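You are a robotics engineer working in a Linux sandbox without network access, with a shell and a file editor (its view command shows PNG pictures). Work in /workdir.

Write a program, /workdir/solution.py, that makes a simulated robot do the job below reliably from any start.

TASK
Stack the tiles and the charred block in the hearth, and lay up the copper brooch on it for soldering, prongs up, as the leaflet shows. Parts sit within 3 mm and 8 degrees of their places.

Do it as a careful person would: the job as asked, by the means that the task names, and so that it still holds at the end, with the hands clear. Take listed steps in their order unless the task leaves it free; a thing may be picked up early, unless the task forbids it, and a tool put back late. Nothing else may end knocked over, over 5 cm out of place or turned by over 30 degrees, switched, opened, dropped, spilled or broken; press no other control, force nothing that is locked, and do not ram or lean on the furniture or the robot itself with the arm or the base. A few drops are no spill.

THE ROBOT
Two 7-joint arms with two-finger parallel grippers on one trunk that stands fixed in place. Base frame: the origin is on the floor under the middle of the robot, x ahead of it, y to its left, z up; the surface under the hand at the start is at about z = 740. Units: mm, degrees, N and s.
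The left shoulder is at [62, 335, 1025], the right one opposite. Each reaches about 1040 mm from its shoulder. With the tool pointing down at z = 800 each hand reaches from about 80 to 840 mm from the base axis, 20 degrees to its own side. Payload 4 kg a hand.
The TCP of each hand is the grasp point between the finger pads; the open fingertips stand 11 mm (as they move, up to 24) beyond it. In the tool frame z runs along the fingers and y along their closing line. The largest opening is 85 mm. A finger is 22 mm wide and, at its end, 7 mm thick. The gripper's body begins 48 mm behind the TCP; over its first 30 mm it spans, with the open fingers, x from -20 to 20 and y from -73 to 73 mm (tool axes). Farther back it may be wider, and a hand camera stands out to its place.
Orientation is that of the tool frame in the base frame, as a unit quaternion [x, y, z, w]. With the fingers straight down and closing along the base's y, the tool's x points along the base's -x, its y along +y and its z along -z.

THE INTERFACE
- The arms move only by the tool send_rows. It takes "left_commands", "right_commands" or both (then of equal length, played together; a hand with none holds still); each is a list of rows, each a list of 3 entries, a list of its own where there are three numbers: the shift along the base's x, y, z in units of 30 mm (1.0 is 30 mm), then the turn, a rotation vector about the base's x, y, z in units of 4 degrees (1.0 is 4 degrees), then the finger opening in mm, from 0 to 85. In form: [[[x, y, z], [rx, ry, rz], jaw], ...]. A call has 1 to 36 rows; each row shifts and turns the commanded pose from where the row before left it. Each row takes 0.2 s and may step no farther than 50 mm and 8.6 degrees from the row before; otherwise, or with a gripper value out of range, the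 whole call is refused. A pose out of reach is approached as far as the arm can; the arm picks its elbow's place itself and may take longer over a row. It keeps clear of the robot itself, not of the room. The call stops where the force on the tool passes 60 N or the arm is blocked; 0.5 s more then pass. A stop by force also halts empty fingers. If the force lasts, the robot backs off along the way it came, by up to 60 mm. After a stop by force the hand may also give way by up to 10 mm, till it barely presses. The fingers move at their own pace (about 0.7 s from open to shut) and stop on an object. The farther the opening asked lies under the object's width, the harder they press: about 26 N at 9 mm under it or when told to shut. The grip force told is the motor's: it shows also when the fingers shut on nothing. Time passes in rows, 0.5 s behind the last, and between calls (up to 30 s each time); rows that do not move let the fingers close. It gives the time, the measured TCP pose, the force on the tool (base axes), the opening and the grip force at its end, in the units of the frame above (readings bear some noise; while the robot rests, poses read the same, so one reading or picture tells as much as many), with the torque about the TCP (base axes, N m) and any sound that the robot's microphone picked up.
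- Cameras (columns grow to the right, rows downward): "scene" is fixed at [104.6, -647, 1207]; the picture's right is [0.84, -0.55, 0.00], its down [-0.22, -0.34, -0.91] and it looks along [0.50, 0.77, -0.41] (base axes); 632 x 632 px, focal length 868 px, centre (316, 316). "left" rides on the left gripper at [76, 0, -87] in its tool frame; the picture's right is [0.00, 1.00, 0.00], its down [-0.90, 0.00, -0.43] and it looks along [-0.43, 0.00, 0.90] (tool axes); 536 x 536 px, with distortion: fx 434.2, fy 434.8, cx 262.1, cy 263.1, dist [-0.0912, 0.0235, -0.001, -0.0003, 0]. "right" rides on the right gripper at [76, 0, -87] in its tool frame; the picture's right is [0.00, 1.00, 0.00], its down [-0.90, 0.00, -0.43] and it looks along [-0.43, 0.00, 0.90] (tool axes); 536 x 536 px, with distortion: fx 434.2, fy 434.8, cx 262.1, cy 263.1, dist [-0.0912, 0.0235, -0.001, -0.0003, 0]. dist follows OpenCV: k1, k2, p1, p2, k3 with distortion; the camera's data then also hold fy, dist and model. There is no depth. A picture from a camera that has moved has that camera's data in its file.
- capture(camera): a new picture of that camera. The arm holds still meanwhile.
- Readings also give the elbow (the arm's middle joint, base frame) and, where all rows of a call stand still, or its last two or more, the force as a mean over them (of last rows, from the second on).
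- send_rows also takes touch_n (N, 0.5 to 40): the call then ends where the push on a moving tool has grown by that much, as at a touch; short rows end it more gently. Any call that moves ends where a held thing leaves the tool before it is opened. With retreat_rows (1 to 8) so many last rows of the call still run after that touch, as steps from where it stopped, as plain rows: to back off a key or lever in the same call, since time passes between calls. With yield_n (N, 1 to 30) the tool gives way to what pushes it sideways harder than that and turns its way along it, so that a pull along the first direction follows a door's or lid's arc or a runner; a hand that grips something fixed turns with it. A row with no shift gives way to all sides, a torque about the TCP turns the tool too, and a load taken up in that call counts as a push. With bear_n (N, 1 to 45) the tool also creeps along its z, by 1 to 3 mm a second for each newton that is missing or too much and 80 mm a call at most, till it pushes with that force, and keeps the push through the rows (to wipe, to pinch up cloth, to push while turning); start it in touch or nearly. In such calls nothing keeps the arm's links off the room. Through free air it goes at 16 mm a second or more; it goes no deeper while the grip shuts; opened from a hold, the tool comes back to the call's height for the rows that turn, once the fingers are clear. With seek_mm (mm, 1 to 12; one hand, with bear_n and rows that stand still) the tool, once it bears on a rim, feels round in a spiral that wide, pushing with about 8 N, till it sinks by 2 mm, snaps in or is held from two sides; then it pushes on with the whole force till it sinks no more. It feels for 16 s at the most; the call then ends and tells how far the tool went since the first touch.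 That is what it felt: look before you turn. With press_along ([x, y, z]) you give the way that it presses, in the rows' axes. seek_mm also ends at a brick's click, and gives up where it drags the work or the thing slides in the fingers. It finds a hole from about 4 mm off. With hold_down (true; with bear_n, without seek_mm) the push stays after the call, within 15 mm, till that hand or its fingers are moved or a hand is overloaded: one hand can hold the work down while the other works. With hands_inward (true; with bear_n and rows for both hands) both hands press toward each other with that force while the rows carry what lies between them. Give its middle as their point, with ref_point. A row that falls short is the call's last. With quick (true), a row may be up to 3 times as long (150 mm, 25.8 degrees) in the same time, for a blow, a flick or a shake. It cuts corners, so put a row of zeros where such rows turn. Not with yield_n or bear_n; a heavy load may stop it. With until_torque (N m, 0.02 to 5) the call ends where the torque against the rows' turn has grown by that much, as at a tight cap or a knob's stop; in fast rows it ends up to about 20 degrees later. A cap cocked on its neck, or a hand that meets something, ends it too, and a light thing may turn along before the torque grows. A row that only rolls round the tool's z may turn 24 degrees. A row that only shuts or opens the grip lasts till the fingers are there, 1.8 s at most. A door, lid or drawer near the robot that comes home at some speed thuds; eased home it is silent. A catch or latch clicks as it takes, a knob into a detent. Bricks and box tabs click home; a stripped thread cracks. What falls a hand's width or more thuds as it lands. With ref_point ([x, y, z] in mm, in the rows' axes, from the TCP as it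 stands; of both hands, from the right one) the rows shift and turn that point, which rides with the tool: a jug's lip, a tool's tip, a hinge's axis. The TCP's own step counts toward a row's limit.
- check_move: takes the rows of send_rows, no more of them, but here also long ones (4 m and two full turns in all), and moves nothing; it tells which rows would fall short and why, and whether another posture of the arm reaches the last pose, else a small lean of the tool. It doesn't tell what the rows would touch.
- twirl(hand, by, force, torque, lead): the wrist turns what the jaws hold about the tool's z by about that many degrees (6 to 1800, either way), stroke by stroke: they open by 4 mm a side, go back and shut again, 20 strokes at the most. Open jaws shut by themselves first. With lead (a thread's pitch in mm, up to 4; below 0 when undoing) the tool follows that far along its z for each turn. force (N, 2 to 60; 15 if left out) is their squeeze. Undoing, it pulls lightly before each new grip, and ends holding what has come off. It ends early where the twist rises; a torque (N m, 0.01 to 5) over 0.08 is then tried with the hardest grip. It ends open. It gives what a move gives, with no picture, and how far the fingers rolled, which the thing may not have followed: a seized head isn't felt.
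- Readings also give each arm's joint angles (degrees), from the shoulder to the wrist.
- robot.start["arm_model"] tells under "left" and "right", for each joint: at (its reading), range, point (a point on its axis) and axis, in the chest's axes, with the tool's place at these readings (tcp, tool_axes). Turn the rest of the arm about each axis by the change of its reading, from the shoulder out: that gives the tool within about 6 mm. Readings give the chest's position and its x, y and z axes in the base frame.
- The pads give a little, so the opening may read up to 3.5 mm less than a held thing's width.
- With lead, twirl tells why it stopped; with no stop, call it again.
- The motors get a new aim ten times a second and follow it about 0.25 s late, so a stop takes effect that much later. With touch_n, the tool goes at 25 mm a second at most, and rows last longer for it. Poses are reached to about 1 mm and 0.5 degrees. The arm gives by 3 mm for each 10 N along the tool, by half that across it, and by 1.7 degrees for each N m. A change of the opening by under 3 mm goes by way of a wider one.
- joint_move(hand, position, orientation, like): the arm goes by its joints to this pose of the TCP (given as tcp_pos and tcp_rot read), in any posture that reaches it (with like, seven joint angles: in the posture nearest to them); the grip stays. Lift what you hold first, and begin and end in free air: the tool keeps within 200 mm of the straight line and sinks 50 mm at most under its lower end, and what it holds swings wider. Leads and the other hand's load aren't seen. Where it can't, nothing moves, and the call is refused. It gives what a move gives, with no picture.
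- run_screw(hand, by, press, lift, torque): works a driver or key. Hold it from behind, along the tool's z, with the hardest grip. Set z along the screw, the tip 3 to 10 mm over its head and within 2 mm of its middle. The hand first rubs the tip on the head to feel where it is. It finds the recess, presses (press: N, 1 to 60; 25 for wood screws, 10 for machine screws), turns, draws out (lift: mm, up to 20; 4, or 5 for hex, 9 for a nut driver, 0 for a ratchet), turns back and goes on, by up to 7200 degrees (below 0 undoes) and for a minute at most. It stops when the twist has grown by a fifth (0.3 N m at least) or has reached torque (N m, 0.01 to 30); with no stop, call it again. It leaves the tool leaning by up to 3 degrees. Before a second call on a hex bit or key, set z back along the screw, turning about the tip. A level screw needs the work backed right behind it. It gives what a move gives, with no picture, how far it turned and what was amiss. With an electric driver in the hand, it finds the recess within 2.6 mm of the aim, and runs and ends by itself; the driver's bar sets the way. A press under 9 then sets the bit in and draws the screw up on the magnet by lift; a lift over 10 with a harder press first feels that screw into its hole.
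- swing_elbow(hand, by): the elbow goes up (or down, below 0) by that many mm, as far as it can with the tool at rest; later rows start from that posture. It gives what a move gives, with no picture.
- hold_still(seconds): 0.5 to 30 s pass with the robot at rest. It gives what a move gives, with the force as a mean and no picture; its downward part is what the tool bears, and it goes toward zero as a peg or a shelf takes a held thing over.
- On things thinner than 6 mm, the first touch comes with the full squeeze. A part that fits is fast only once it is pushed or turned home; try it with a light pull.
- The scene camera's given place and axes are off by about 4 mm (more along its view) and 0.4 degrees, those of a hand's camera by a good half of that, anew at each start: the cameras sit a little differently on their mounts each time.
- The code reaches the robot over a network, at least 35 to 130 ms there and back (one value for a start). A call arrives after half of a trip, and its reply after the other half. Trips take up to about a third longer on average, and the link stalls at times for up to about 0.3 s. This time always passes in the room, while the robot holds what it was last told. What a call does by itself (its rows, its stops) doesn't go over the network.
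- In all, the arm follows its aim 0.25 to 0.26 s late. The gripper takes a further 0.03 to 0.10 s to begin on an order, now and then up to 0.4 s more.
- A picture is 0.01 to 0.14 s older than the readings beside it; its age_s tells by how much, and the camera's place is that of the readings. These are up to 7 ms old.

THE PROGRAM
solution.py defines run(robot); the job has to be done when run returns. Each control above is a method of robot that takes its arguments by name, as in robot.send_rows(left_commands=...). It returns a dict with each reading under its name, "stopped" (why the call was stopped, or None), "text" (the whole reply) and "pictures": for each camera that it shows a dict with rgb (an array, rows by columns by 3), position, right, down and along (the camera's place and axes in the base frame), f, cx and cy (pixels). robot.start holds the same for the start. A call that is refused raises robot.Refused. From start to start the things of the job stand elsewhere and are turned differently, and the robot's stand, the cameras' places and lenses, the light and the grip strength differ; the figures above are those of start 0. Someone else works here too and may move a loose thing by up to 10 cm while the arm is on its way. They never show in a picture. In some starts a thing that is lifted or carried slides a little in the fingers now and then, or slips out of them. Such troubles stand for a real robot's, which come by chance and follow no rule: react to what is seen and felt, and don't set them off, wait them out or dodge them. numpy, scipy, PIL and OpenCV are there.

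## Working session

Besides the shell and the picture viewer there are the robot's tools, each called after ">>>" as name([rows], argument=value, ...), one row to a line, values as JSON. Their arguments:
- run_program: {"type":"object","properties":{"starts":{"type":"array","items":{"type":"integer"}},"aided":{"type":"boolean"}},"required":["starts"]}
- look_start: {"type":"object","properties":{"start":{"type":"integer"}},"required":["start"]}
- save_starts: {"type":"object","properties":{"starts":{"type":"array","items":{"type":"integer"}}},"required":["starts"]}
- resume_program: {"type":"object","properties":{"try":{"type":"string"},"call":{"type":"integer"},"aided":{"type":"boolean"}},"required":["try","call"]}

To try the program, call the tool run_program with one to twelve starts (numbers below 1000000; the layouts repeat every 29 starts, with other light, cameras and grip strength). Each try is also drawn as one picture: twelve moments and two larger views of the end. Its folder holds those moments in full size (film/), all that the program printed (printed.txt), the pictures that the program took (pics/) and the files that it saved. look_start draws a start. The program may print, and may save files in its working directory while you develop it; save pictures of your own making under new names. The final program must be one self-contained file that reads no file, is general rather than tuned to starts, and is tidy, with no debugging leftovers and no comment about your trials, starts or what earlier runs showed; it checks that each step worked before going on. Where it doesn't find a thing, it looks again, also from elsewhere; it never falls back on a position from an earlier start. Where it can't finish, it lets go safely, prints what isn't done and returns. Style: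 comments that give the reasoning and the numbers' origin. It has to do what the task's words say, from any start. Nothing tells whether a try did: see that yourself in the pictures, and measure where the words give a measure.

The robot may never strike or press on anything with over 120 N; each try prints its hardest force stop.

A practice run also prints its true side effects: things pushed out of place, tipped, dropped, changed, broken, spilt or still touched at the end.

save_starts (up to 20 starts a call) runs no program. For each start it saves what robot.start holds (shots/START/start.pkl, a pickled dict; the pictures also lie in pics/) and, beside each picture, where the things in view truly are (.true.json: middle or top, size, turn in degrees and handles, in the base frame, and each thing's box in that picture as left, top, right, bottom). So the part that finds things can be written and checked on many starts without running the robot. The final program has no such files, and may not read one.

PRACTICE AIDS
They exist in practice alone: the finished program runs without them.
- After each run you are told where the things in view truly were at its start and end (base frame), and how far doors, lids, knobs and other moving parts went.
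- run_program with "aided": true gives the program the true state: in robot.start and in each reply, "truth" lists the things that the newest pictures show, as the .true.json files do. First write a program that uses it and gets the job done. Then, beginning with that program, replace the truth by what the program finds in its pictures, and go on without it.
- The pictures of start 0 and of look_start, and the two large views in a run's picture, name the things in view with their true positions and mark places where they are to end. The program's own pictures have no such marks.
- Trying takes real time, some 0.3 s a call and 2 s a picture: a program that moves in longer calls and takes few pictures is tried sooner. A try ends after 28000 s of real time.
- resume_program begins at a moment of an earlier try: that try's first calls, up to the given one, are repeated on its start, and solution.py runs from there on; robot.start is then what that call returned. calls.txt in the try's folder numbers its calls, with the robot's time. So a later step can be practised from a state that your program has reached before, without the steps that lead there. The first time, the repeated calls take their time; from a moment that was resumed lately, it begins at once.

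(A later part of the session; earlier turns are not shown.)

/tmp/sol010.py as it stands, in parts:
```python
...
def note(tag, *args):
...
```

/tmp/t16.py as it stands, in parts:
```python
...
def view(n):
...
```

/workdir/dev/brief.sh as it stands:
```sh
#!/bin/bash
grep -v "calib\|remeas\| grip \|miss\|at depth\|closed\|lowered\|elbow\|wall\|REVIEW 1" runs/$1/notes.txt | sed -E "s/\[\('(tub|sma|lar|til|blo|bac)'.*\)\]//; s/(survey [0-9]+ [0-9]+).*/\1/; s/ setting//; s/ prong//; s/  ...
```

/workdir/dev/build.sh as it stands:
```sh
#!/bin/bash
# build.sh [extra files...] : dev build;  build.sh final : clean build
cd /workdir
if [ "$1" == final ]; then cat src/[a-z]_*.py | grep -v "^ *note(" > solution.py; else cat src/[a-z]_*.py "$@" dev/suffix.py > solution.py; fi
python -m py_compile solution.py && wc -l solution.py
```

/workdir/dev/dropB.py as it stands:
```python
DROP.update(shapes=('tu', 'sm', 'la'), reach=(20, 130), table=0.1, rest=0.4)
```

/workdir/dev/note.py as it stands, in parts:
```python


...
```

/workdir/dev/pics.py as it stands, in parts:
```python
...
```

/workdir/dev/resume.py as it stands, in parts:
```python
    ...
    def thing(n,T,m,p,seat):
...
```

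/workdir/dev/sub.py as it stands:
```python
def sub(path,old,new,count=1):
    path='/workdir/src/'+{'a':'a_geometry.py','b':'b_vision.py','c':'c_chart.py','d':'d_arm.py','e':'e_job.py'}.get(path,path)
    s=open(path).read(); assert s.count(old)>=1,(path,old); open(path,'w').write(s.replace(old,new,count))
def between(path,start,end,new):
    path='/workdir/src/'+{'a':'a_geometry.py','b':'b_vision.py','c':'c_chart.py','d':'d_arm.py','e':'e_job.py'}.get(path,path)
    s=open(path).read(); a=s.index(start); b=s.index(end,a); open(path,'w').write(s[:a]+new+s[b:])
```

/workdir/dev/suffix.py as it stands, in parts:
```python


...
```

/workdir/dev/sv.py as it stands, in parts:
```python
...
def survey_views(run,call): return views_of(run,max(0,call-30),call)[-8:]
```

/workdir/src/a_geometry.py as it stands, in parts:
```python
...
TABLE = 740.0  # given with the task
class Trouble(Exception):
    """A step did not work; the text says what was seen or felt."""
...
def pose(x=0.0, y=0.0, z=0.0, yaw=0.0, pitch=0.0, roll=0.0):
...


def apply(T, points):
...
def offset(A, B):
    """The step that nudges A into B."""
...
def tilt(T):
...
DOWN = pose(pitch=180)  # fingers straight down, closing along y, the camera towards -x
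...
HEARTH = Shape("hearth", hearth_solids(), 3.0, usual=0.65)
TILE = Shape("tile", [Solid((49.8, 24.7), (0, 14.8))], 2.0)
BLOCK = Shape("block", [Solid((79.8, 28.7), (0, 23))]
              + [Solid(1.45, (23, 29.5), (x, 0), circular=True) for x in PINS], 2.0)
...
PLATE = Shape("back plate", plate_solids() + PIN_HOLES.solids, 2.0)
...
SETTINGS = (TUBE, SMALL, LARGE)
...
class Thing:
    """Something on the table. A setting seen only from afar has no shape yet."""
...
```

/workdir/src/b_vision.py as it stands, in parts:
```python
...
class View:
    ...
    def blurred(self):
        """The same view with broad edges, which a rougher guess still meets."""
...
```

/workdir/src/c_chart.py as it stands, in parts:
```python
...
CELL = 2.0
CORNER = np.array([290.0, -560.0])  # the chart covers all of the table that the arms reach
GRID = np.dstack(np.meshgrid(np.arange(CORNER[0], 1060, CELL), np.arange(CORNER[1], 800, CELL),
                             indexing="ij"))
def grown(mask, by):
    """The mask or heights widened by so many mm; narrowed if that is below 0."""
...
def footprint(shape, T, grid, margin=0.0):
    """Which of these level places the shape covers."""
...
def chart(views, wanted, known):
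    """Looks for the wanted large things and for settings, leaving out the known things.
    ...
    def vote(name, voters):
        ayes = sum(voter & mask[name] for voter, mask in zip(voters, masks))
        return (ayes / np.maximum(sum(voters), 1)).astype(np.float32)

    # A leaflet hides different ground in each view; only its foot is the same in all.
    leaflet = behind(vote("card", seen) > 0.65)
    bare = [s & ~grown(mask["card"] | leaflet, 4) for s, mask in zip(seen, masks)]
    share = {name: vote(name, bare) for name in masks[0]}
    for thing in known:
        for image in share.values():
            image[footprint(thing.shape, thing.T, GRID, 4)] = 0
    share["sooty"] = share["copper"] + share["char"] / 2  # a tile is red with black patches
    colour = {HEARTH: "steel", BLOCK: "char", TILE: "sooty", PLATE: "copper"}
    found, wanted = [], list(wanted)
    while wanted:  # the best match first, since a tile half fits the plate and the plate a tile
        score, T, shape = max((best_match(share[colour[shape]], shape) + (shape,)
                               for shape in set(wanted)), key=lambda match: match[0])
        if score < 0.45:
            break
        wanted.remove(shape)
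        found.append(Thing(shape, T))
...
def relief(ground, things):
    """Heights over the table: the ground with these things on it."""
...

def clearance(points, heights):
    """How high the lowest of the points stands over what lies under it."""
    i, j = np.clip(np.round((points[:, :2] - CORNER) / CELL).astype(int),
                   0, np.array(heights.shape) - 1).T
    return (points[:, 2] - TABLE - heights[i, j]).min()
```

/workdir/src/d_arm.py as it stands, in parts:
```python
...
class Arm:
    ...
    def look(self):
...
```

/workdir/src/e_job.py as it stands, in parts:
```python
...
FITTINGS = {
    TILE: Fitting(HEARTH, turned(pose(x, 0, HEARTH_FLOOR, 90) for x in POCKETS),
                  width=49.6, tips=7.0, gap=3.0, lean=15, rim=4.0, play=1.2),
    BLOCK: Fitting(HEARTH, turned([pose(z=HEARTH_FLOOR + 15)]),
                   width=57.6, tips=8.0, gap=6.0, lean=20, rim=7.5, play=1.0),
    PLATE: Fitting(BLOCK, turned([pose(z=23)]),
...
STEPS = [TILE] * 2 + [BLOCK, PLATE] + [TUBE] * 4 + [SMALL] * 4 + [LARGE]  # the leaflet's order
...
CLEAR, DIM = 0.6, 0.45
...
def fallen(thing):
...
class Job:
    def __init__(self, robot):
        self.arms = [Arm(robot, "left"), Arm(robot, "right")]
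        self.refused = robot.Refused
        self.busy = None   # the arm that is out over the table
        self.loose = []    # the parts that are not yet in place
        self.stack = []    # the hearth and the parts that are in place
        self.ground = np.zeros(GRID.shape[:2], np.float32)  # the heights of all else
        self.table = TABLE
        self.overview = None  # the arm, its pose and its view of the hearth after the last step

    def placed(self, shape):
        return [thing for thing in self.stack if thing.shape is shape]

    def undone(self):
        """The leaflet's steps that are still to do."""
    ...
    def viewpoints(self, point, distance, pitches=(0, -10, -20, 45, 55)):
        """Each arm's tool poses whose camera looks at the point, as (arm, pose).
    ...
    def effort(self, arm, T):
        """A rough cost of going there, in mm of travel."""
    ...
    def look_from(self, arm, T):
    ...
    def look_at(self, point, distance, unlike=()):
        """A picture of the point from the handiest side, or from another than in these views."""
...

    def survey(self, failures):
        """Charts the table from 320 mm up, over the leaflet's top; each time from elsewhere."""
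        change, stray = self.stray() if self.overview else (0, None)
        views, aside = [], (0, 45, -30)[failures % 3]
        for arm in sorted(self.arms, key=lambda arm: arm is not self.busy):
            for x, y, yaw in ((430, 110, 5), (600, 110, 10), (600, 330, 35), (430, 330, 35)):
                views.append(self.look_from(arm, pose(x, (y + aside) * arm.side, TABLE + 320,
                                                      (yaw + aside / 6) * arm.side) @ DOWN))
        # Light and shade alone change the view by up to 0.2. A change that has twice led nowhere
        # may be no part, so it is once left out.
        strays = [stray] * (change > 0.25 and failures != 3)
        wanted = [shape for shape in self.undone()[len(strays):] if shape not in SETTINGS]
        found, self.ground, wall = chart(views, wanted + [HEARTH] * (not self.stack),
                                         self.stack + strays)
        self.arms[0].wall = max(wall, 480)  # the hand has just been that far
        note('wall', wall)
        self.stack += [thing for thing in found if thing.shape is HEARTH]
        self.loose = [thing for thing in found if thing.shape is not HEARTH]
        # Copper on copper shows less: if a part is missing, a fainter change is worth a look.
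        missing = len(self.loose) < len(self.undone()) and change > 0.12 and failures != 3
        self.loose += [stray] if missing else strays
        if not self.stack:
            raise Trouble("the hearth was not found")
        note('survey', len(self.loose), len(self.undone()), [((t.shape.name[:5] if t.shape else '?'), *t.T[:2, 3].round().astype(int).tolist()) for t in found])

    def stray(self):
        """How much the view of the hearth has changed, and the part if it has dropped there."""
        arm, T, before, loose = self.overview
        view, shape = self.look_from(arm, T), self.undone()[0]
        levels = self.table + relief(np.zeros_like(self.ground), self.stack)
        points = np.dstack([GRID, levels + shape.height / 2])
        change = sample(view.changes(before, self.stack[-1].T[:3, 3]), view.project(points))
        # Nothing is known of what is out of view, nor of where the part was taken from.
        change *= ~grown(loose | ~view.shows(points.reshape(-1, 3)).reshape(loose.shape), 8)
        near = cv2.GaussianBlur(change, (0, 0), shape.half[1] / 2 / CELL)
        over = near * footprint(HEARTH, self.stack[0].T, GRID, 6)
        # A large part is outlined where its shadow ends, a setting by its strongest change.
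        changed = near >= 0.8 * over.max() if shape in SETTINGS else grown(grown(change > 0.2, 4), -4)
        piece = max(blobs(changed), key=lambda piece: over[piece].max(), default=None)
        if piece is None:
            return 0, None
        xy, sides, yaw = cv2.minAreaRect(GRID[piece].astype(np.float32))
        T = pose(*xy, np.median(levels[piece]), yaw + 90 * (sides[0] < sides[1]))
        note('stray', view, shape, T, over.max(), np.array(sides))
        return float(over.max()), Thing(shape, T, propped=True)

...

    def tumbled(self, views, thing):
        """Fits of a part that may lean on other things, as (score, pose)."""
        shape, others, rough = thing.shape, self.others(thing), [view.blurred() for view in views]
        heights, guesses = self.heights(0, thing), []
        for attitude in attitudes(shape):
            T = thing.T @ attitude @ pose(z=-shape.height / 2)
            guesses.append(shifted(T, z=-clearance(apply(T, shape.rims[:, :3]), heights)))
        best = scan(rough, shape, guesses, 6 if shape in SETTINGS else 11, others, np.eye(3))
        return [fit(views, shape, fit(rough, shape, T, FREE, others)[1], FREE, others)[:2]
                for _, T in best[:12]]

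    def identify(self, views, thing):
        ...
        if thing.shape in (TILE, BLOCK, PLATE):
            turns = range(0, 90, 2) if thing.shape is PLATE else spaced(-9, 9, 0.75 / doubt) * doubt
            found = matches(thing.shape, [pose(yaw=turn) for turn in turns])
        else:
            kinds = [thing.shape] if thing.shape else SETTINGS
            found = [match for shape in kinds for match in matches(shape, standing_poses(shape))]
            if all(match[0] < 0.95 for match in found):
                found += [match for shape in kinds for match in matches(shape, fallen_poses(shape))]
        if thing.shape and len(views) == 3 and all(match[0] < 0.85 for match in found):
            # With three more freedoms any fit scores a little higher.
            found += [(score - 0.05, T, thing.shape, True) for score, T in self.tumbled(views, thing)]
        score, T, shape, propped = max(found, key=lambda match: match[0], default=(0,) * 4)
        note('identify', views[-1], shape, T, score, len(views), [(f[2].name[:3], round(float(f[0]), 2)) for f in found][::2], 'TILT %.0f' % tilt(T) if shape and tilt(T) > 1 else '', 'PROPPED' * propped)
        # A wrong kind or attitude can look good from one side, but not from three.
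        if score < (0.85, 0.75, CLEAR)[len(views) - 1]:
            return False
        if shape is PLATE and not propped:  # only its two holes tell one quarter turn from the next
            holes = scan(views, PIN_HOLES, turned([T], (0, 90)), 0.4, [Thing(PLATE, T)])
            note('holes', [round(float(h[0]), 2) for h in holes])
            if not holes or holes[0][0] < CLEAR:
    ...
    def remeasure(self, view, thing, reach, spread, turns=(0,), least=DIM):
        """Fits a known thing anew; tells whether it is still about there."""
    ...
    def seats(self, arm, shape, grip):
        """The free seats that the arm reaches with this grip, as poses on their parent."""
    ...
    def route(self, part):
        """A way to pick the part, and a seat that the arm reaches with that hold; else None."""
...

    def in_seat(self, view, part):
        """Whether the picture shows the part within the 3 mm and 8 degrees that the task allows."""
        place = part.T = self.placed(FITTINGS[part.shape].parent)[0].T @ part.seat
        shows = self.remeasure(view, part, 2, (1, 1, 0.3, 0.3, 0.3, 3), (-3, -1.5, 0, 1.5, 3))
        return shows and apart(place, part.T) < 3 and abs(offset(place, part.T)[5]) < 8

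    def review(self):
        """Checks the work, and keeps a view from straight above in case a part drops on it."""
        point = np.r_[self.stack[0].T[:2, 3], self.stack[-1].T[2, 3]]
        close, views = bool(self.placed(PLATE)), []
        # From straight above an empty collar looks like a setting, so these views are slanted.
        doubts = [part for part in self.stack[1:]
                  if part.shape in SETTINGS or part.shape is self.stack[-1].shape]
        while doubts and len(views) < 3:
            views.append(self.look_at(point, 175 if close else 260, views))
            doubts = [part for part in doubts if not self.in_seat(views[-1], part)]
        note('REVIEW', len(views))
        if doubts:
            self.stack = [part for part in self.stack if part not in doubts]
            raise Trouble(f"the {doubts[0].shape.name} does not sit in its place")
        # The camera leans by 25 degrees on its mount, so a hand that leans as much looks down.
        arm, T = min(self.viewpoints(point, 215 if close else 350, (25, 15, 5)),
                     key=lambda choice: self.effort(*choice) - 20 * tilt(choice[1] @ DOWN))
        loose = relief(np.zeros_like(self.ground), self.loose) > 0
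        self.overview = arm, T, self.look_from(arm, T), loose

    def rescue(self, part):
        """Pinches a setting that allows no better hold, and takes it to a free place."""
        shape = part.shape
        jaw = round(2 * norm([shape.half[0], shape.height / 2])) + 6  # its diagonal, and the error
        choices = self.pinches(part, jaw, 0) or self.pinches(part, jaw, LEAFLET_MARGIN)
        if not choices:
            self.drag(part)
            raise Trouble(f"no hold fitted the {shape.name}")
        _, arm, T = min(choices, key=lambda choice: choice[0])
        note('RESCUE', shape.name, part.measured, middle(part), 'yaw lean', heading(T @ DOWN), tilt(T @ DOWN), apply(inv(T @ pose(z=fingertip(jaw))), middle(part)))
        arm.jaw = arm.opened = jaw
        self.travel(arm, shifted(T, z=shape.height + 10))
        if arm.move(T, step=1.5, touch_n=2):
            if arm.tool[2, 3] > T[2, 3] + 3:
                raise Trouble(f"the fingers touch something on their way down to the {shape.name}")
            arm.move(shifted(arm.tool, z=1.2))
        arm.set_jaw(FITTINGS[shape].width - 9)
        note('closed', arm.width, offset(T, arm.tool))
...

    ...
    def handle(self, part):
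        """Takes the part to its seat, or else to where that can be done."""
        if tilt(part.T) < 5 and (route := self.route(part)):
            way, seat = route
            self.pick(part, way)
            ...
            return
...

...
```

```bash
cd /workdir && cp -r src /tmp/src_before24 && python - <<'EOF'
exec(open('dev/sub.py').read())
sub('c','''CORNER = np.array([290.0, -560.0])''','''CORNER = np.array([200.0, -560.0])''')
sub('c','''    for thing in known:
        for image in share.values():
            image[footprint(thing.shape, thing.T, GRID, 4)] = 0
''','''    for thing in known:
        for name, image in share.items():
            if (name, thing.shape) != ("copper", HEARTH):  # a setting may drop on its floor
                image[footprint(thing.shape, thing.T, GRID, 4)] = 0
''')
between('e','    def survey(self','    def stray(self','''    def survey(self, failures):
        """Charts the table from 320 mm up, over the leaflet's top; each time from elsewhere."""
        change, stray = self.stray() if self.overview else (0, None)
        aside = (0, 45, -30)[failures % 3]
        front = 340 if failures > 1 else 430  # a tube may roll as far as the table's edge
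        views = []
        for arm in sorted(self.arms, key=lambda arm: arm is not self.busy):
            for x, y, yaw in ((front, 110, 5), (600, 110, 10), (600, 330, 35), (front, 330, 35)):
                T = pose(x, (y + aside) * arm.side, TABLE + 320, (yaw + aside / 6) * arm.side)
                views.append(self.look_from(arm, T @ DOWN))
        # Light and shade alone change the view by up to 0.2. A change that has twice led nowhere
        # may be no part, so it is once left out.
        change *= failures != 3
        strays, self.unseated = self.unseated or [stray] * (change > 0.25), []
        wanted = [shape for shape in self.undone()[len(strays):] if shape not in SETTINGS]
        found, self.ground, wall = chart(views, wanted + [HEARTH] * (not self.stack),
                                         self.stack + strays)
        self.arms[0].wall = max(wall, 480)  # the hand has just been that far
        note('wall', wall)
        self.stack += [thing for thing in found if thing.shape is HEARTH]
        self.loose = strays + [thing for thing in found if thing.shape is not HEARTH]
        # Copper on copper shows less: if a part is missing, a fainter change is worth a look.
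        if not strays and change > 0.12 and len(self.loose) < len(self.undone()):
            self.loose.append(stray)
        if not self.stack:
            raise Trouble("the hearth was not found")
        note('survey', len(self.loose), len(self.undone()), [((t.shape.name[:5] if t.shape else '?'), *t.T[:2, 3].round().astype(int).tolist()) for t in found])

''')
sub('e','''        self.overview = None  # the arm, its pose and its view of the hearth after the last step
''','''        self.overview = None  # the arm, its pose and its view of the hearth after the last step
        self.explained = None  # the cells where the job itself changes that view
        self.unseated = []     # the parts that the last check did not find in their seats
''')
sub('e','''        arm, T, before, loose = self.overview
''','''        arm, T, before = self.overview
''')
sub('e','''        # Nothing is known of what is out of view, nor of where the part was taken from.
        change *= ~grown(loose | ~view.shows(points.reshape(-1, 3)).reshape(loose.shape), 8)
''','''        change *= ~grown(self.explained | ~view.shows(points.reshape(-1, 3)).reshape(levels.shape), 8)
''')
between('e','    def in_seat(self','    def rescue(self','''    def in_seat(self, view, part):
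        """Whether the picture shows the part in its seat, well within the task's 3 mm and 8 degrees."""
        fitting = FITTINGS[part.shape]
        place = part.T = self.placed(fitting.parent)[0].T @ part.seat
        shows = self.remeasure(view, part, 2, (1, 1, 0.3, 0.3, 0.3, 3), (-3, -1.5, 0, 1.5, 3), 0.5)
        miss, part.T = offset(place, part.T), place
        # The two cameras agree to 1.4 mm. A part caught on the rim looks shifted by more.
        return shows and norm(miss[:2]) < fitting.play + 1.4 and abs(miss[5]) < 6

    def review(self):
        """Checks the work, and keeps a view from straight above in case a part drops on it."""
        last = self.stack[-1]
        point, close, views = np.r_[self.stack[0].T[:2, 3], last.T[2, 3]], self.placed(PLATE), []
        # From straight above an empty collar looks like a setting, so these views are slanted.
        doubts = [part for part in self.stack[1:]
                  if part.shape in SETTINGS or part.shape is last.shape]
        while doubts and len(views) < 3:
            views.append(self.look_at(point, 175 if close else 260, views))
            doubts = [part for part in doubts if not self.in_seat(views[-1], part)]
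        note('REVIEW', len(views))
        if doubts:
            self.stack = [part for part in self.stack if part not in doubts]
            self.unseated = [Thing(part.shape, part.T, propped=True) for part in doubts]
            self.explained |= covered([last] * (last not in doubts))
            raise Trouble(f"the {doubts[0].shape.name} does not sit in its place")
        # The camera leans by 25 degrees on its mount, so a hand that leans as much looks down.
        arm, T = min(self.viewpoints(point, 215 if close else 350, (25, 15, 5)),
                     key=lambda choice: self.effort(*choice) - 20 * tilt(choice[1] @ DOWN))
        self.overview, self.explained = (arm, T, self.look_from(arm, T)), covered(self.loose)

''')
sub('c','''def clearance(points, heights):''','''def covered(things):
    return relief(np.zeros(GRID.shape[:2], np.float32), things) > 0


def clearance(points, heights):''')
sub('e','''        if tilt(part.T) < 5 and (route := self.route(part)):
''','''        # Only on the table is a part's height known well enough to tell its seat from the rim.
        if not part.propped and not fallen(part) and (route := self.route(part)):
''')
sub('e','''        if thing.shape and len(views) == 3 and all(match[0] < 0.85 for match in found):
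            # With three more freedoms any fit scores a little higher.
            found += [(score - 0.05, T, thing.shape, True) for score, T in self.tumbled(views, thing)]
''','''        if len(views) == 3 and all(match[0] < (0.85 if thing.shape else CLEAR) for match in found):
            # What dropped is of the kind at hand. With three more freedoms any fit scores higher.
            shape = thing.shape or self.undone()[0]
            found += [(score - 0.05, T, shape, True) for score, T in self.tumbled(views, thing, shape)]
''')
sub('e','''    def tumbled(self, views, thing):
        """Fits of a part that may lean on other things, as (score, pose)."""
        shape, others, rough = thing.shape, self.others(thing), [view.blurred() for view in views]
''','''    def tumbled(self, views, thing, shape):
        """Fits of a part that may lean on other things, as (score, pose)."""
        others, rough = self.others(thing), [view.blurred() for view in views]
''')
EOF
grep -n "overview" dev/*.py | cut -c1-200
```

```text
dev/resume.py:12:    a,T,v,loose=job.overview
dev/resume.py:15:      overview=(job.arms.index(a),T,pic(v.picture),v.T,v.fingers.T,loose),
dev/resume.py:30:    k,T,p,VT,tool,loose=_ST['overview']; p=dict(p,rgb=cv2.imdecode(np.frombuffer(p['rgb'],np.uint8),1))
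dev/resume.py:31:    self.overview=self.arms[k],T,View(p,VT,Thing(Shape('fingers',finger_solids(85),30),tool)),loose
dev/state.py:14:    k,T,p,VT,tool,loose=_ST['overview']; p=dict(p,rgb=cv2.imdecode(np.frombuffer(p['rgb'],np.uint8),1))
dev/state.py:15:    self.overview=self.arms[k],T,View(p,VT,Thing(Shape('fingers',finger_solids(85),30),tool)),loose
dev/straylib.py:19:        c=dict(n=r.n,before=pack(s.overview[2]),loose=st['loose'],stack=things(s.stack),table=s.table,views=[]); cases.append(c); st['c']=c
dev/straylib.py:35:    job.overview=(None,None,unview(c['before']),relief(np.zeros_like(job.ground),loose)>0)
```

```bash
cd /workdir && sed -i 's/a,T,v,loose=job.overview/a,T,v,loose=(*job.overview,getattr(job,"explained",None))[:4]/; s/    self.overview=self.arms\[k\],T,View(p,VT,Thing(Shape(.fingers.,finger_solids(85),30),tool)),loose/    self.overview=self.arms[k],T,View(p,VT,Thing(Shape("fingers",finger_solids(85),30),tool)); self.explained=np.pad(loose,((len(GRID)-len(loose),0),(0,0)))/' dev/resume.py && cat dev/resume.py && cat > /tmp/t26.py <<'EOF'
exec(open('/workdir/dev/sv.py').read())
import re
for d in sorted(glob.glob('runs/019*')+glob.glob('runs/023*')+glob.glob('runs/01[056]*')):
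    run=os.path.basename(d); txt=open(d+'/notes.txt').read()
    cal=re.findall(r'calibrated \[(.*?)\]',txt)
    if not cal: continue
    H=pose(*np.array(cal[-1].split(),float)[12:])
    for call,nl,nu in re.findall(r'^ *(\d+) survey (\d+) (\d+)',txt,re.M)[1:4]:
        done=13-int(nu)
        if done==1: continue
        st=[Thing(HEARTH,H)]
        if done>=2: st+=[Thing(TILE,H@s) for s in FITTINGS[TILE].seats[::2]]
        if done>=3: B=H@FITTINGS[BLOCK].seats[0]; st.append(Thing(BLOCK,B))
        if done>=4: P=B@FITTINGS[PLATE].seats[0]; st.append(Thing(PLATE,P))
        views=survey_views(run,int(call))
        found,h,wall=chart(views,[s for s in STEPS[done:] if s not in SETTINGS],st)
        on=[(t.shape.name if t.shape else '?',apply(inv(H),t.T[:3,3])[:2].round().tolist()) for t in found if footprint(HEARTH,H,t.T[:2,3],6)]
        print(run,call,done,'found',len(found),'/',nu,'was',nl,'wall',round(wall-H[1,3]),on,[t.T[:2,3].round().tolist() for t in found if t.T[0,3]<340],'front',int((h[:60]>0).sum()),flush=True)
EOF
timeout 570 python /tmp/t26.py
```

```text
# resume.py RUN CALL : state of the job at that call (a trouble), as dev/state.py
exec(open('/workdir/dev/lib.py').read())
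import base64,zlib
run,N=sys.argv[1],int(sys.argv[2]); f=f'/workdir/runs/{run}/state{N}.py'
if not os.path.exists(f):
    src=open(f'/workdir/runs/{run}/solution.py').read().split('# ======================= development only')[0]
    g={'QUIET':True,'print':lambda *a,**k:None}; exec(src,g); r=Replay(run); r.calls=r.calls[:N]; g['LOG']=r; job=g['Job'](r)
    try: job.work()
    except End: pass
    things=lambda ts:[(t.shape.name if t.shape else None,t.T,t.measured,t.propped,t.seat) for t in ts]
    pic=lambda p:dict(p,rgb=cv2.imencode('.png',p['rgb'])[1].tobytes())
    a,T,v,loose=(*job.overview,getattr(job,"explained",None))[:4]
    st=dict(stack=things(job.stack),loose=things(job.loose),ground=job.ground,table=job.table,busy=job.arms.index(job.busy) if job.busy else None,
      arms=[{k:getattr(b,k) for k in('mounts','mount','askew','bias','wall','jaw','opened')} for b in job.arms],
      overview=(job.arms.index(a),T,pic(v.picture),v.T,v.fingers.T,loose),
      start={k:({c:dict(p,rgb=None) for c,p in x.items()} if k=='pictures' else x) for k,x in (g['_ST']['start'] if '_ST' in g else r.start).items()})
    open(f,'w').write('''
# development only: the job's state at a moment of an earlier try
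import base64 as _b, zlib as _z, pickle as _p
_ST=_p.loads(_z.decompress(_b.b64decode(%r)))
_init=Job.__init__
def _resumed(self,robot):
    now=robot.start; robot.start=_ST['start']; _init(self,robot); robot.start=now
    SH={s.name:s for s in (HEARTH,TILE,BLOCK,PLATE,TUBE,SMALL,LARGE)}
    def thing(n,T,m,p,seat):
        t=Thing(SH.get(n),T,m,p); t.seat=seat; return t
    self.stack,self.loose=([thing(*t) for t in _ST[k]] for k in('stack','loose')); self.ground,self.table=_ST['ground'],_ST['table']
    for a,d in zip(self.arms,_ST['arms']): vars(a).update(d); a.reading=now
    self.busy=None if _ST['busy'] is None else self.arms[_ST['busy']]
    k,T,p,VT,tool,loose=_ST['overview']; p=dict(p,rgb=cv2.imdecode(np.frombuffer(p['rgb'],np.uint8),1))
    self.overview=self.arms[k],T,View(p,VT,Thing(Shape("fingers",finger_solids(85),30),tool)); self.explained=np.pad(loose,((len(GRID)-len(loose),0),(0,0)))
Job.__init__=_resumed
'''%base64.b64encode(zlib.compress(pickle.dumps(st))))
open('/workdir/dev/state.py','w').write(open(f).read())
015_start12 199 4 found 9 / 9 was 17 wall 565 [] [] front 0
015_start14 195 4 found 9 / 9 was 9 wall 568 [] [] front 0
015_start14 258 5 found 8 / 8 was 9 wall 566 [] [] front 0
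016_start15 208 4 found 10 / 9 was 10 wall 560 [] [] front 0
016_start15 260 5 found 7 / 8 was 9 wall 560 [] [] front 0
016_start16 90 0 found 13 / 13 was 13 wall 563 [] [] front 0
016_start16 212 4 found 9 / 9 was 9 wall 561 [] [[327.0, 271.0]] front 0
016_start16 268 5 found 7 / 8 was 8 wall 561 [] [[327.0, 272.0]] front 0
019_start40 96 0 found 15 / 13 was 13 wall 575 [('tile', [31.0, 2.0]), ('?', [69.0, 18.0]), ('?', [69.0, -43.0])] [] front 0
019_start40 133 0 found 14 / 13 was 13 wall 569 [('tile', [31.0, 2.0]), ('?', [68.0, 15.0])] [] front 0
019_start40 170 0 found 14 / 13 was 12 wall 571 [('tile', [31.0, 2.0]), ('?', [68.0, 17.0])] [] front 0
019_start46 393 11 found 2 / 2 was 2 wall 565 [] [] front 0
019_start49 172 2 found 11 / 11 was 11 wall 566 [] [] front 0
019_start54 410 12 found 1 / 1 was 1 wall 561 [] [] front 0
023_start36 213 4 found 9 / 9 was 9 wall 559 [] [] front 0
023_start36 262 5 found 8 / 8 was 9 wall 559 [] [] front 0
023_start42 198 4 found 9 / 9 was 9 wall 566 [('?', [-44.0, -69.0])] [] front 0
023_start42 279 5 found 9 / 8 was 8 wall 566 [('?', [-69.0, -58.0])] [] front 0
023_start42 319 5 found 8 / 8 was 9 wall 564 [('?', [-73.0, -68.0])] [] front 0
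023_start47 212 4 found 8 / 9 was 8 wall 562 [] [] front 0
023_start47 279 5 found 7 / 8 was 8 wall 560 [] [] front 0
023_start47 398 6 found 7 / 7 was 6 wall 560 [] [] front 0
```

```bash
cd /workdir && dev/build.sh dev/note.py dev/drop.py dev/dropB.py
```

```text
1722 solution.py
```

>>> run_program(starts=[31,36,42,47])

```text
start 31: the program ran to its end; ended at 1912 s after 1011 calls; force stops 0; side effects: none; picture: runs/024_start31/film.png
truly, at the start (base frame, mm): clay hearth tile middle [460.0, 118.0, 747.0], turned -151.0 degrees; clay hearth tile middle [766.0, 248.0, 747.0], turned 170.0 degrees; pinned charred block middle [712.0, 408.0, 755.0], turned 168.0 degrees; brooch back plate middle [522.0, -200.0, 745.0], turned 95.0 degrees; round tube setting middle [777.0, 48.0, 747.0], turned -86.0 degrees; small prong setting middle [554.0, 134.0, 749.0], turned 37.0 degrees; round tube setting middle [520.0, 8.0, 747.0], turned 145.0 degrees; small prong setting middle [721.0, -277.0, 749.0], turned 165.0 degrees; round tube setting middle [723.0, -141.0, 747.0], turned -75.0 degrees; small prong setting middle [585.0, -122.0, 749.0], turned 132.0 degrees; round tube setting middle [758.0, 96.0, 747.0], turned 8.0 degrees; small prong setting middle [737.0, -51.0, 749.0], turned 80.0 degrees; large prong setting middle [648.0, -129.0, 753.0], turned -20.0 degrees; link plate middle [570.0, -295.0, 744.0], turned -96.0 degrees; long pendant plate middle [612.0, -384.0, 745.0], turned -86.0 degrees; link plate middle [655.0, -286.0, 744.0], turned -85.0 degrees
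truly, at the end (base frame, mm): clay hearth tile middle [660.0, 87.0, 751.0], turned -90.0 degrees; clay hearth tile middle [660.0, 153.0, 751.0], turned 90.0 degrees; pinned charred block middle [659.0, 120.0, 774.0], turned 90.0 degrees; brooch back plate middle [659.0, 119.0, 788.0], turned 90.0 degrees; round tube setting middle [647.0, 148.0, 792.0], turned 161.0 degrees; small prong setting middle [647.0, 91.0, 793.0], turned 68.0 degrees; round tube setting middle [631.0, 108.0, 792.0], turned 77.0 degrees; small prong setting middle [671.0, 148.0, 793.0], turned -113.0 degrees; round tube setting middle [671.0, 91.0, 792.0], turned -95.0 degrees; small prong setting middle [687.0, 107.0, 793.0], turned 66.0 degrees; round tube setting middle [688.0, 131.0, 792.0], turned 127.0 degrees; small prong setting middle [630.0, 131.0, 793.0], turned -112.0 degrees; large prong setting middle [659.0, 119.0, 798.0], turned 90.0 degrees; brooch leaflet middle [918.0, 129.0, 873.0], turned -89.0 degrees; link plate middle [570.0, -295.0, 744.0], turned -96.0 degrees; long pendant plate middle [612.0, -384.0, 745.0], turned -86.0 degrees
Looking again, since test drop.
Looking again, since test drop.
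Looking again, since test drop.
Looking again, since the fingers touch something on their way down to the tube setting.
Looking again, since test drop.
Looking again, since the fingers shut to 3.5 mm on the tube setting.
Looking again, since no tube setting was found within reach.
Looking again, since test drop.
Looking again, since test drop.
Looking again, since test drop.
Looking again, since test drop.
Looking again, since test drop.
calls 1011 pictures 322 cpu 348

start 36: the program ran to its end; ended at 1795 s after 972 calls; force stops 0; side effects: none; picture: runs/024_start36/film.png
truly, at the start (base frame, mm): clay hearth tile middle [493.0, 261.0, 747.0], turned 109.0 degrees; clay hearth tile middle [551.0, 435.0, 747.0], turned 30.0 degrees; pinned charred block middle [681.0, 312.0, 755.0], turned -64.0 degrees; brooch back plate middle [731.0, -82.0, 745.0], turned -162.0 degrees; round tube setting middle [693.0, 17.0, 747.0], turned -63.0 degrees; small prong setting middle [658.0, -281.0, 749.0], turned 48.0 degrees; round tube setting middle [575.0, -82.0, 747.0], turned 36.0 degrees; small prong setting middle [507.0, -66.0, 749.0], turned -65.0 degrees; round tube setting middle [692.0, -241.0, 747.0], turned 10.0 degrees; small prong setting middle [740.0, 135.0, 749.0], turned 152.0 degrees; round tube setting middle [507.0, 17.0, 747.0], turned -51.0 degrees; small prong setting middle [698.0, -284.0, 749.0], turned -108.0 degrees; large prong setting middle [589.0, -166.0, 753.0], turned -117.0 degrees; link plate middle [520.0, -345.0, 744.0], turned -96.0 degrees; link plate middle [605.0, -336.0, 744.0], turned -85.0 degrees; long pendant plate middle [562.0, -434.0, 745.0], turned -86.0 degrees
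truly, at the end (base frame, mm): clay hearth tile middle [609.0, 102.0, 751.0], turned 90.0 degrees; clay hearth tile middle [611.0, 37.0, 751.0], turned 90.0 degrees; pinned charred block middle [611.0, 70.0, 774.0], turned -90.0 degrees; brooch back plate middle [611.0, 69.0, 788.0], turned -93.0 degrees; round tube setting middle [582.0, 58.0, 792.0], turned 31.0 degrees; small prong setting middle [598.0, 41.0, 793.0], turned 63.0 degrees; round tube setting middle [641.0, 79.0, 792.0], turned 47.0 degrees; small prong setting middle [583.0, 82.0, 793.0], turned -117.0 degrees; round tube setting middle [601.0, 98.0, 792.0], turned -41.0 degrees; small prong setting middle [624.0, 97.0, 793.0], turned 154.0 degrees; round tube setting middle [622.0, 40.0, 792.0], turned -95.0 degrees; small prong setting middle [639.0, 55.0, 793.0], turned 65.0 degrees; large prong setting middle [611.0, 69.0, 798.0], turned -93.0 degrees; brooch leaflet middle [895.0, 63.0, 873.0], turned -90.0 degrees; link plate middle [605.0, -336.0, 744.0], turned -85.0 degrees
Looking again, since the right hand was stopped in row 5 (right hand): the held thing left the tool.
Looking again, since the right hand was stopped in row 8 (right hand): the held thing left the tool.
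Looking again, since test drop.
Looking again, since test drop.
Looking again, since test drop.
Looking again, since test drop.
Looking again, since test drop.
Looking again, since test drop.
Looking again, since test drop.
Looking again, since test drop.
Looking again, since test drop.
calls 972 pictures 326 cpu 363

start 42: the program ran to its end; ended at 1628 s after 974 calls; force stops 0; side effects: none; picture: runs/024_start42/film.png
truly, at the start (base frame, mm): clay hearth tile middle [590.0, 395.0, 747.0], turned 160.0 degrees; clay hearth tile middle [773.0, 336.0, 747.0], turned -21.0 degrees; pinned charred block middle [761.0, 499.0, 755.0], turned -36.0 degrees; brooch back plate middle [500.0, 169.0, 745.0], turned -180.0 degrees; round tube setting middle [770.0, 104.0, 747.0], turned -63.0 degrees; small prong setting middle [799.0, 248.0, 749.0], turned 162.0 degrees; round tube setting middle [413.0, 23.0, 747.0], turned 129.0 degrees; small prong setting middle [697.0, 321.0, 749.0], turned -34.0 degrees; round tube setting middle [593.0, 38.0, 747.0], turned -95.0 degrees; small prong setting middle [691.0, -26.0, 749.0], turned -68.0 degrees; round tube setting middle [733.0, 46.0, 747.0], turned 176.0 degrees; small prong setting middle [671.0, -106.0, 749.0], turned 66.0 degrees; large prong setting middle [623.0, -137.0, 753.0], turned 3.0 degrees; link plate middle [570.0, -245.0, 744.0], turned -96.0 degrees; link plate middle [655.0, -236.0, 744.0], turned -85.0 degrees; long pendant plate middle [612.0, -334.0, 745.0], turned -86.0 degrees
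truly, at the end (base frame, mm): clay hearth tile middle [659.0, 137.0, 751.0], turned -90.0 degrees; clay hearth tile middle [660.0, 203.0, 751.0], turned -90.0 degrees; pinned charred block middle [660.0, 169.0, 774.0], turned -90.0 degrees; brooch back plate middle [659.0, 169.0, 788.0], turned 91.0 degrees; round tube setting middle [671.0, 141.0, 792.0], turned 107.0 degrees; small prong setting middle [688.0, 157.0, 793.0], turned 69.0 degrees; round tube setting middle [631.0, 157.0, 792.0], turned -132.0 degrees; small prong setting middle [631.0, 180.0, 793.0], turned -23.0 degrees; round tube setting middle [647.0, 197.0, 792.0], turned -92.0 degrees; small prong setting middle [640.0, 135.0, 795.0], turned -160.0 degrees; round tube setting middle [687.0, 181.0, 792.0], turned -4.0 degrees; small prong setting middle [535.0, 170.0, 749.0], turned 69.0 degrees; large prong setting middle [623.0, -137.0, 753.0], turned 3.0 degrees; brooch leaflet middle [937.0, 170.0, 873.0], turned -90.0 degrees; link plate middle [655.0, -236.0, 744.0], turned -85.0 degrees; link plate middle [570.0, -245.0, 744.0], turned -96.0 degrees
Looking again, since test drop.
Looking again, since test drop.
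Looking again, since test drop.
Looking again, since test drop.
Looking again, since test drop.
Looking again, since test drop.
Looking again, since test drop.
Looking again, since the fingers shut to 2.0 mm on the small prong setting.
Looking again, since the fingers shut to 1.2 mm on the small prong setting.
Looking again, since the small prong setting did not go into its seat.
Looking again, since no hold fitted the small prong setting.
Not done: small prong setting, small prong setting, large prong setting
calls 974 pictures 335 cpu 316

start 47: the program ran to its end; ended at 2541 s after 1355 calls; force stops 0; side effects: none; picture: runs/024_start47/film.png
truly, at the start (base frame, mm): clay hearth tile middle [599.0, 560.0, 747.0], turned -5.0 degrees; clay hearth tile middle [443.0, 268.0, 747.0], turned 35.0 degrees; pinned charred block middle [661.0, 378.0, 755.0], turned 49.0 degrees; brooch back plate middle [875.0, -66.0, 745.0], turned 174.0 degrees; round tube setting middle [665.0, -22.0, 747.0], turned 70.0 degrees; small prong setting middle [501.0, 44.0, 749.0], turned -66.0 degrees; round tube setting middle [547.0, -10.0, 747.0], turned -119.0 degrees; small prong setting middle [738.0, -201.0, 749.0], turned -30.0 degrees; round tube setting middle [439.0, -201.0, 747.0], turned -54.0 degrees; small prong setting middle [737.0, 88.0, 749.0], turned 39.0 degrees; round tube setting middle [384.0, -86.0, 747.0], turned 7.0 degrees; small prong setting middle [589.0, -80.0, 749.0], turned -63.0 degrees; large prong setting middle [628.0, -70.0, 753.0], turned -132.0 degrees; link plate middle [520.0, -245.0, 744.0], turned -96.0 degrees; link plate middle [605.0, -236.0, 744.0], turned -85.0 degrees; long pendant plate middle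 [562.0, -334.0, 745.0], turned -86.0 degrees
truly, at the end (base frame, mm): clay hearth tile middle [611.0, 137.0, 751.0], turned 90.0 degrees; clay hearth tile middle [610.0, 203.0, 751.0], turned 90.0 degrees; pinned charred block middle [609.0, 171.0, 774.0], turned 90.0 degrees; brooch back plate middle [608.0, 171.0, 788.0], turned -90.0 degrees; round tube setting middle [596.0, 200.0, 792.0], turned 171.0 degrees; small prong setting middle [580.0, 183.0, 793.0], turned -23.0 degrees; round tube setting middle [579.0, 160.0, 792.0], turned -4.0 degrees; small prong setting middle [596.0, 143.0, 793.0], turned 67.0 degrees; round tube setting middle [620.0, 143.0, 792.0], turned 21.0 degrees; small prong setting middle [625.0, 167.0, 793.0], turned 157.0 degrees; round tube setting middle [637.0, 183.0, 792.0], turned 65.0 degrees; small prong setting middle [620.0, 199.0, 793.0], turned 157.0 degrees; large prong setting middle [628.0, -70.0, 753.0], turned -132.0 degrees; collar leaflet middle [887.0, -530.0, 873.0], turned -90.0 degrees; left end plate middle [745.0, -279.0, 745.0], turned -87.0 degrees; right end plate middle [675.0, -307.0, 745.0], turned -93.0 degrees
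Looking again, since the tile is no longer where it was.
Looking again, since test drop.
Looking again, since no hold fitted the tube setting.
Looking again, since the left hand was stopped in row 3 (left hand): the held thing left the tool.
Looking again, since no hold fitted the tube setting.
Looking again, since test drop.
Looking again, since the right arm fell short of its goal.
Looking again, since test drop.
Looking again, since test drop.
Looking again, since test drop.
Looking again, since no hold fitted the small prong setting.
Looking again, since the fingers shut to 2.0 mm on the small prong setting.
Looking again, since test drop.
Looking again, since the fingers shut to 0.7 mm on the small prong setting.
Looking again, since the small prong setting did not go into its seat.
Looking again, since test drop.
Looking again, since no small prong setting was found within reach.
Looking again, since no small prong setting was found within reach.
Looking again, since no small prong setting was found within reach.
Looking again, since no small prong setting was found within reach.
Looking again, since no small prong setting was found within reach.
Not done: small prong setting, large prong setting
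calls 1352 pictures 443 cpu 476
```

```bash
cd /workdir && dev/brief.sh 024_start42 130 | awk '$1>600' | head -60
```

```text
604 TESTDROP at rest small [ 7.31 -4.5 ]
607 TROUBLE test drop
612 stray small [639. 189. 788.4 90. ] s=0.09 [6. 6.]
631 survey 4 4
634 identify small [761.35 179.96 745.85 -69.56] s=0.88 1 TILT 90 
634 RESCUE small True [758.46 172.19 745.85] yaw lean 59.99999999999999 0.0 [ 4. 0. -3.]
638 SET DOWN [762.88 287.78 745.84]
645 identify small [762.21 287.55 745.84 82.5 ] s=1.16 1 TILT 90 
645 PICK small left [762.21 287.55] 0 lean 40 0
654 SET DOWN [759.96 282.15 742.65]
662 identify small [760.55 283.77 739.78 -89.22] s=1.09 1 
662 PICK small left [760.55 283.77] 0 lean 0 0
668 SEAT small left
683 identify small [691.01 -25.44 739.78 22.15] s=0.81 1 
688 identify small [691.01 -25.57 739.68 21.97] s=0.85 2 
688 PICK small left [691.01 -25.57] 180 lean 5 0
694 TESTDROP at rest small [-6.91 7.14]
696 TROUBLE test drop
701 stray small [649.6 146.8 788.4 116.57] s=0.45 [ 7.16 10.73]
721 survey 3 3
730 identify small [640.27 145.34 800.28 49.84] s=0.44 3 TILT 110 PROPPED
730 RESCUE small False [649.6 146.8 794.4] yaw lean -14.999999999999998 20.000000000000032 [4. 0. 3.]
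733 TROUBLE the fingers shut to 2.0 mm on the small
741 stray small [652. 146. 788.4 90. ] s=0.47 [12. 12.]
763 survey 3 3
772 identify small [649.16 149.18 797.32 36.03] s=0.73 3 TILT 105 PROPPED
772 RESCUE small True [651.09 141.41 795.15] yaw lean 0.0 20.00000000000001 [4. 0. 3.]
775 TROUBLE the fingers shut to 1.2 mm on the small
783 stray small [653.3 145.1 788.4 18.43] s=0.46 [13.28 12.65]
804 survey 2 3
806 identify small [ 671.96 -106.84 739.85 65.84] s=1.04 1 
806 identify large [ 623.98 -137.18 739.79 2.71] s=1.11 1 
806 PICK small right [ 671.96 -106.84] 270 lean 20 0
812 SEAT small right
923 TROUBLE the small did not go into its seat
923 SET DOWN [536. 168. 739.83]
930 identify small [535.76 169.9 739.82 -20.66] s=1.10 1 
938 stray small [657. 153. 785.16 135. ] s=0.51 [ 5.66 11.31]
958 survey 3 3
967 identify small [653.33 145.61 801.24 8.05] s=0.50 3 TILT 179 PROPPED
967 DRAG [657. 153. 791.16] left [652.73 147.42 799.46] 59.99999999999999 0.0 [-17.32 -10. 0. ]
971 dragged [635.59 138.78 824.53] [-0.6, 0.3, 2.7]
972 TROUBLE no hold fitted the small
```

```bash
cd /workdir && python dev/pics.py 024_start42 725:100 728:100 730:100 767:100 769:100 772:100 962:100 965:100 967:100; awk '$1>=730 && $1<=733 || $1>=772 && $1<=775' runs/024_start42/notes.txt | cut -c1-200
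```

```text
730 identify small [640.27 145.34 800.28  49.84] s=0.44 3 [('sma', 0.22), ('sma', 0.33), ('sma', 0.22), ('sma', 0.37), ('sma', 0.2), ('sma', 0.31), ('sma', 0.36), ('sma', 0.19)] TILT 110 PROPPED
730 RESCUE small prong setting False [649.6 146.8 794.4] yaw lean -14.999999999999998 20.000000000000032 [4. 0. 3.]
733 closed 2.0 [-0.8  -0.11 -3.75 -0.01  0.14 -0.23]
733 TROUBLE the fingers shut to 2.0 mm on the small prong setting
772 identify small [649.16 149.18 797.32  36.03] s=0.73 3 [('sma', 0.38), ('sma', 0.46), ('sma', 0.63), ('sma', 0.65), ('sma', 0.39), ('sma', 0.73), ('sma', 0.42), ('sma', 0.67)] TILT 105 PROPPED
772 RESCUE small prong setting True [651.09 141.41 795.15] yaw lean 0.0 20.00000000000001 [4. 0. 3.]
775 closed 1.2 [-0.62  1.73 -3.75 -0.14 -0.12 -0.  ]
775 TROUBLE the fingers shut to 1.2 mm on the small prong setting
```

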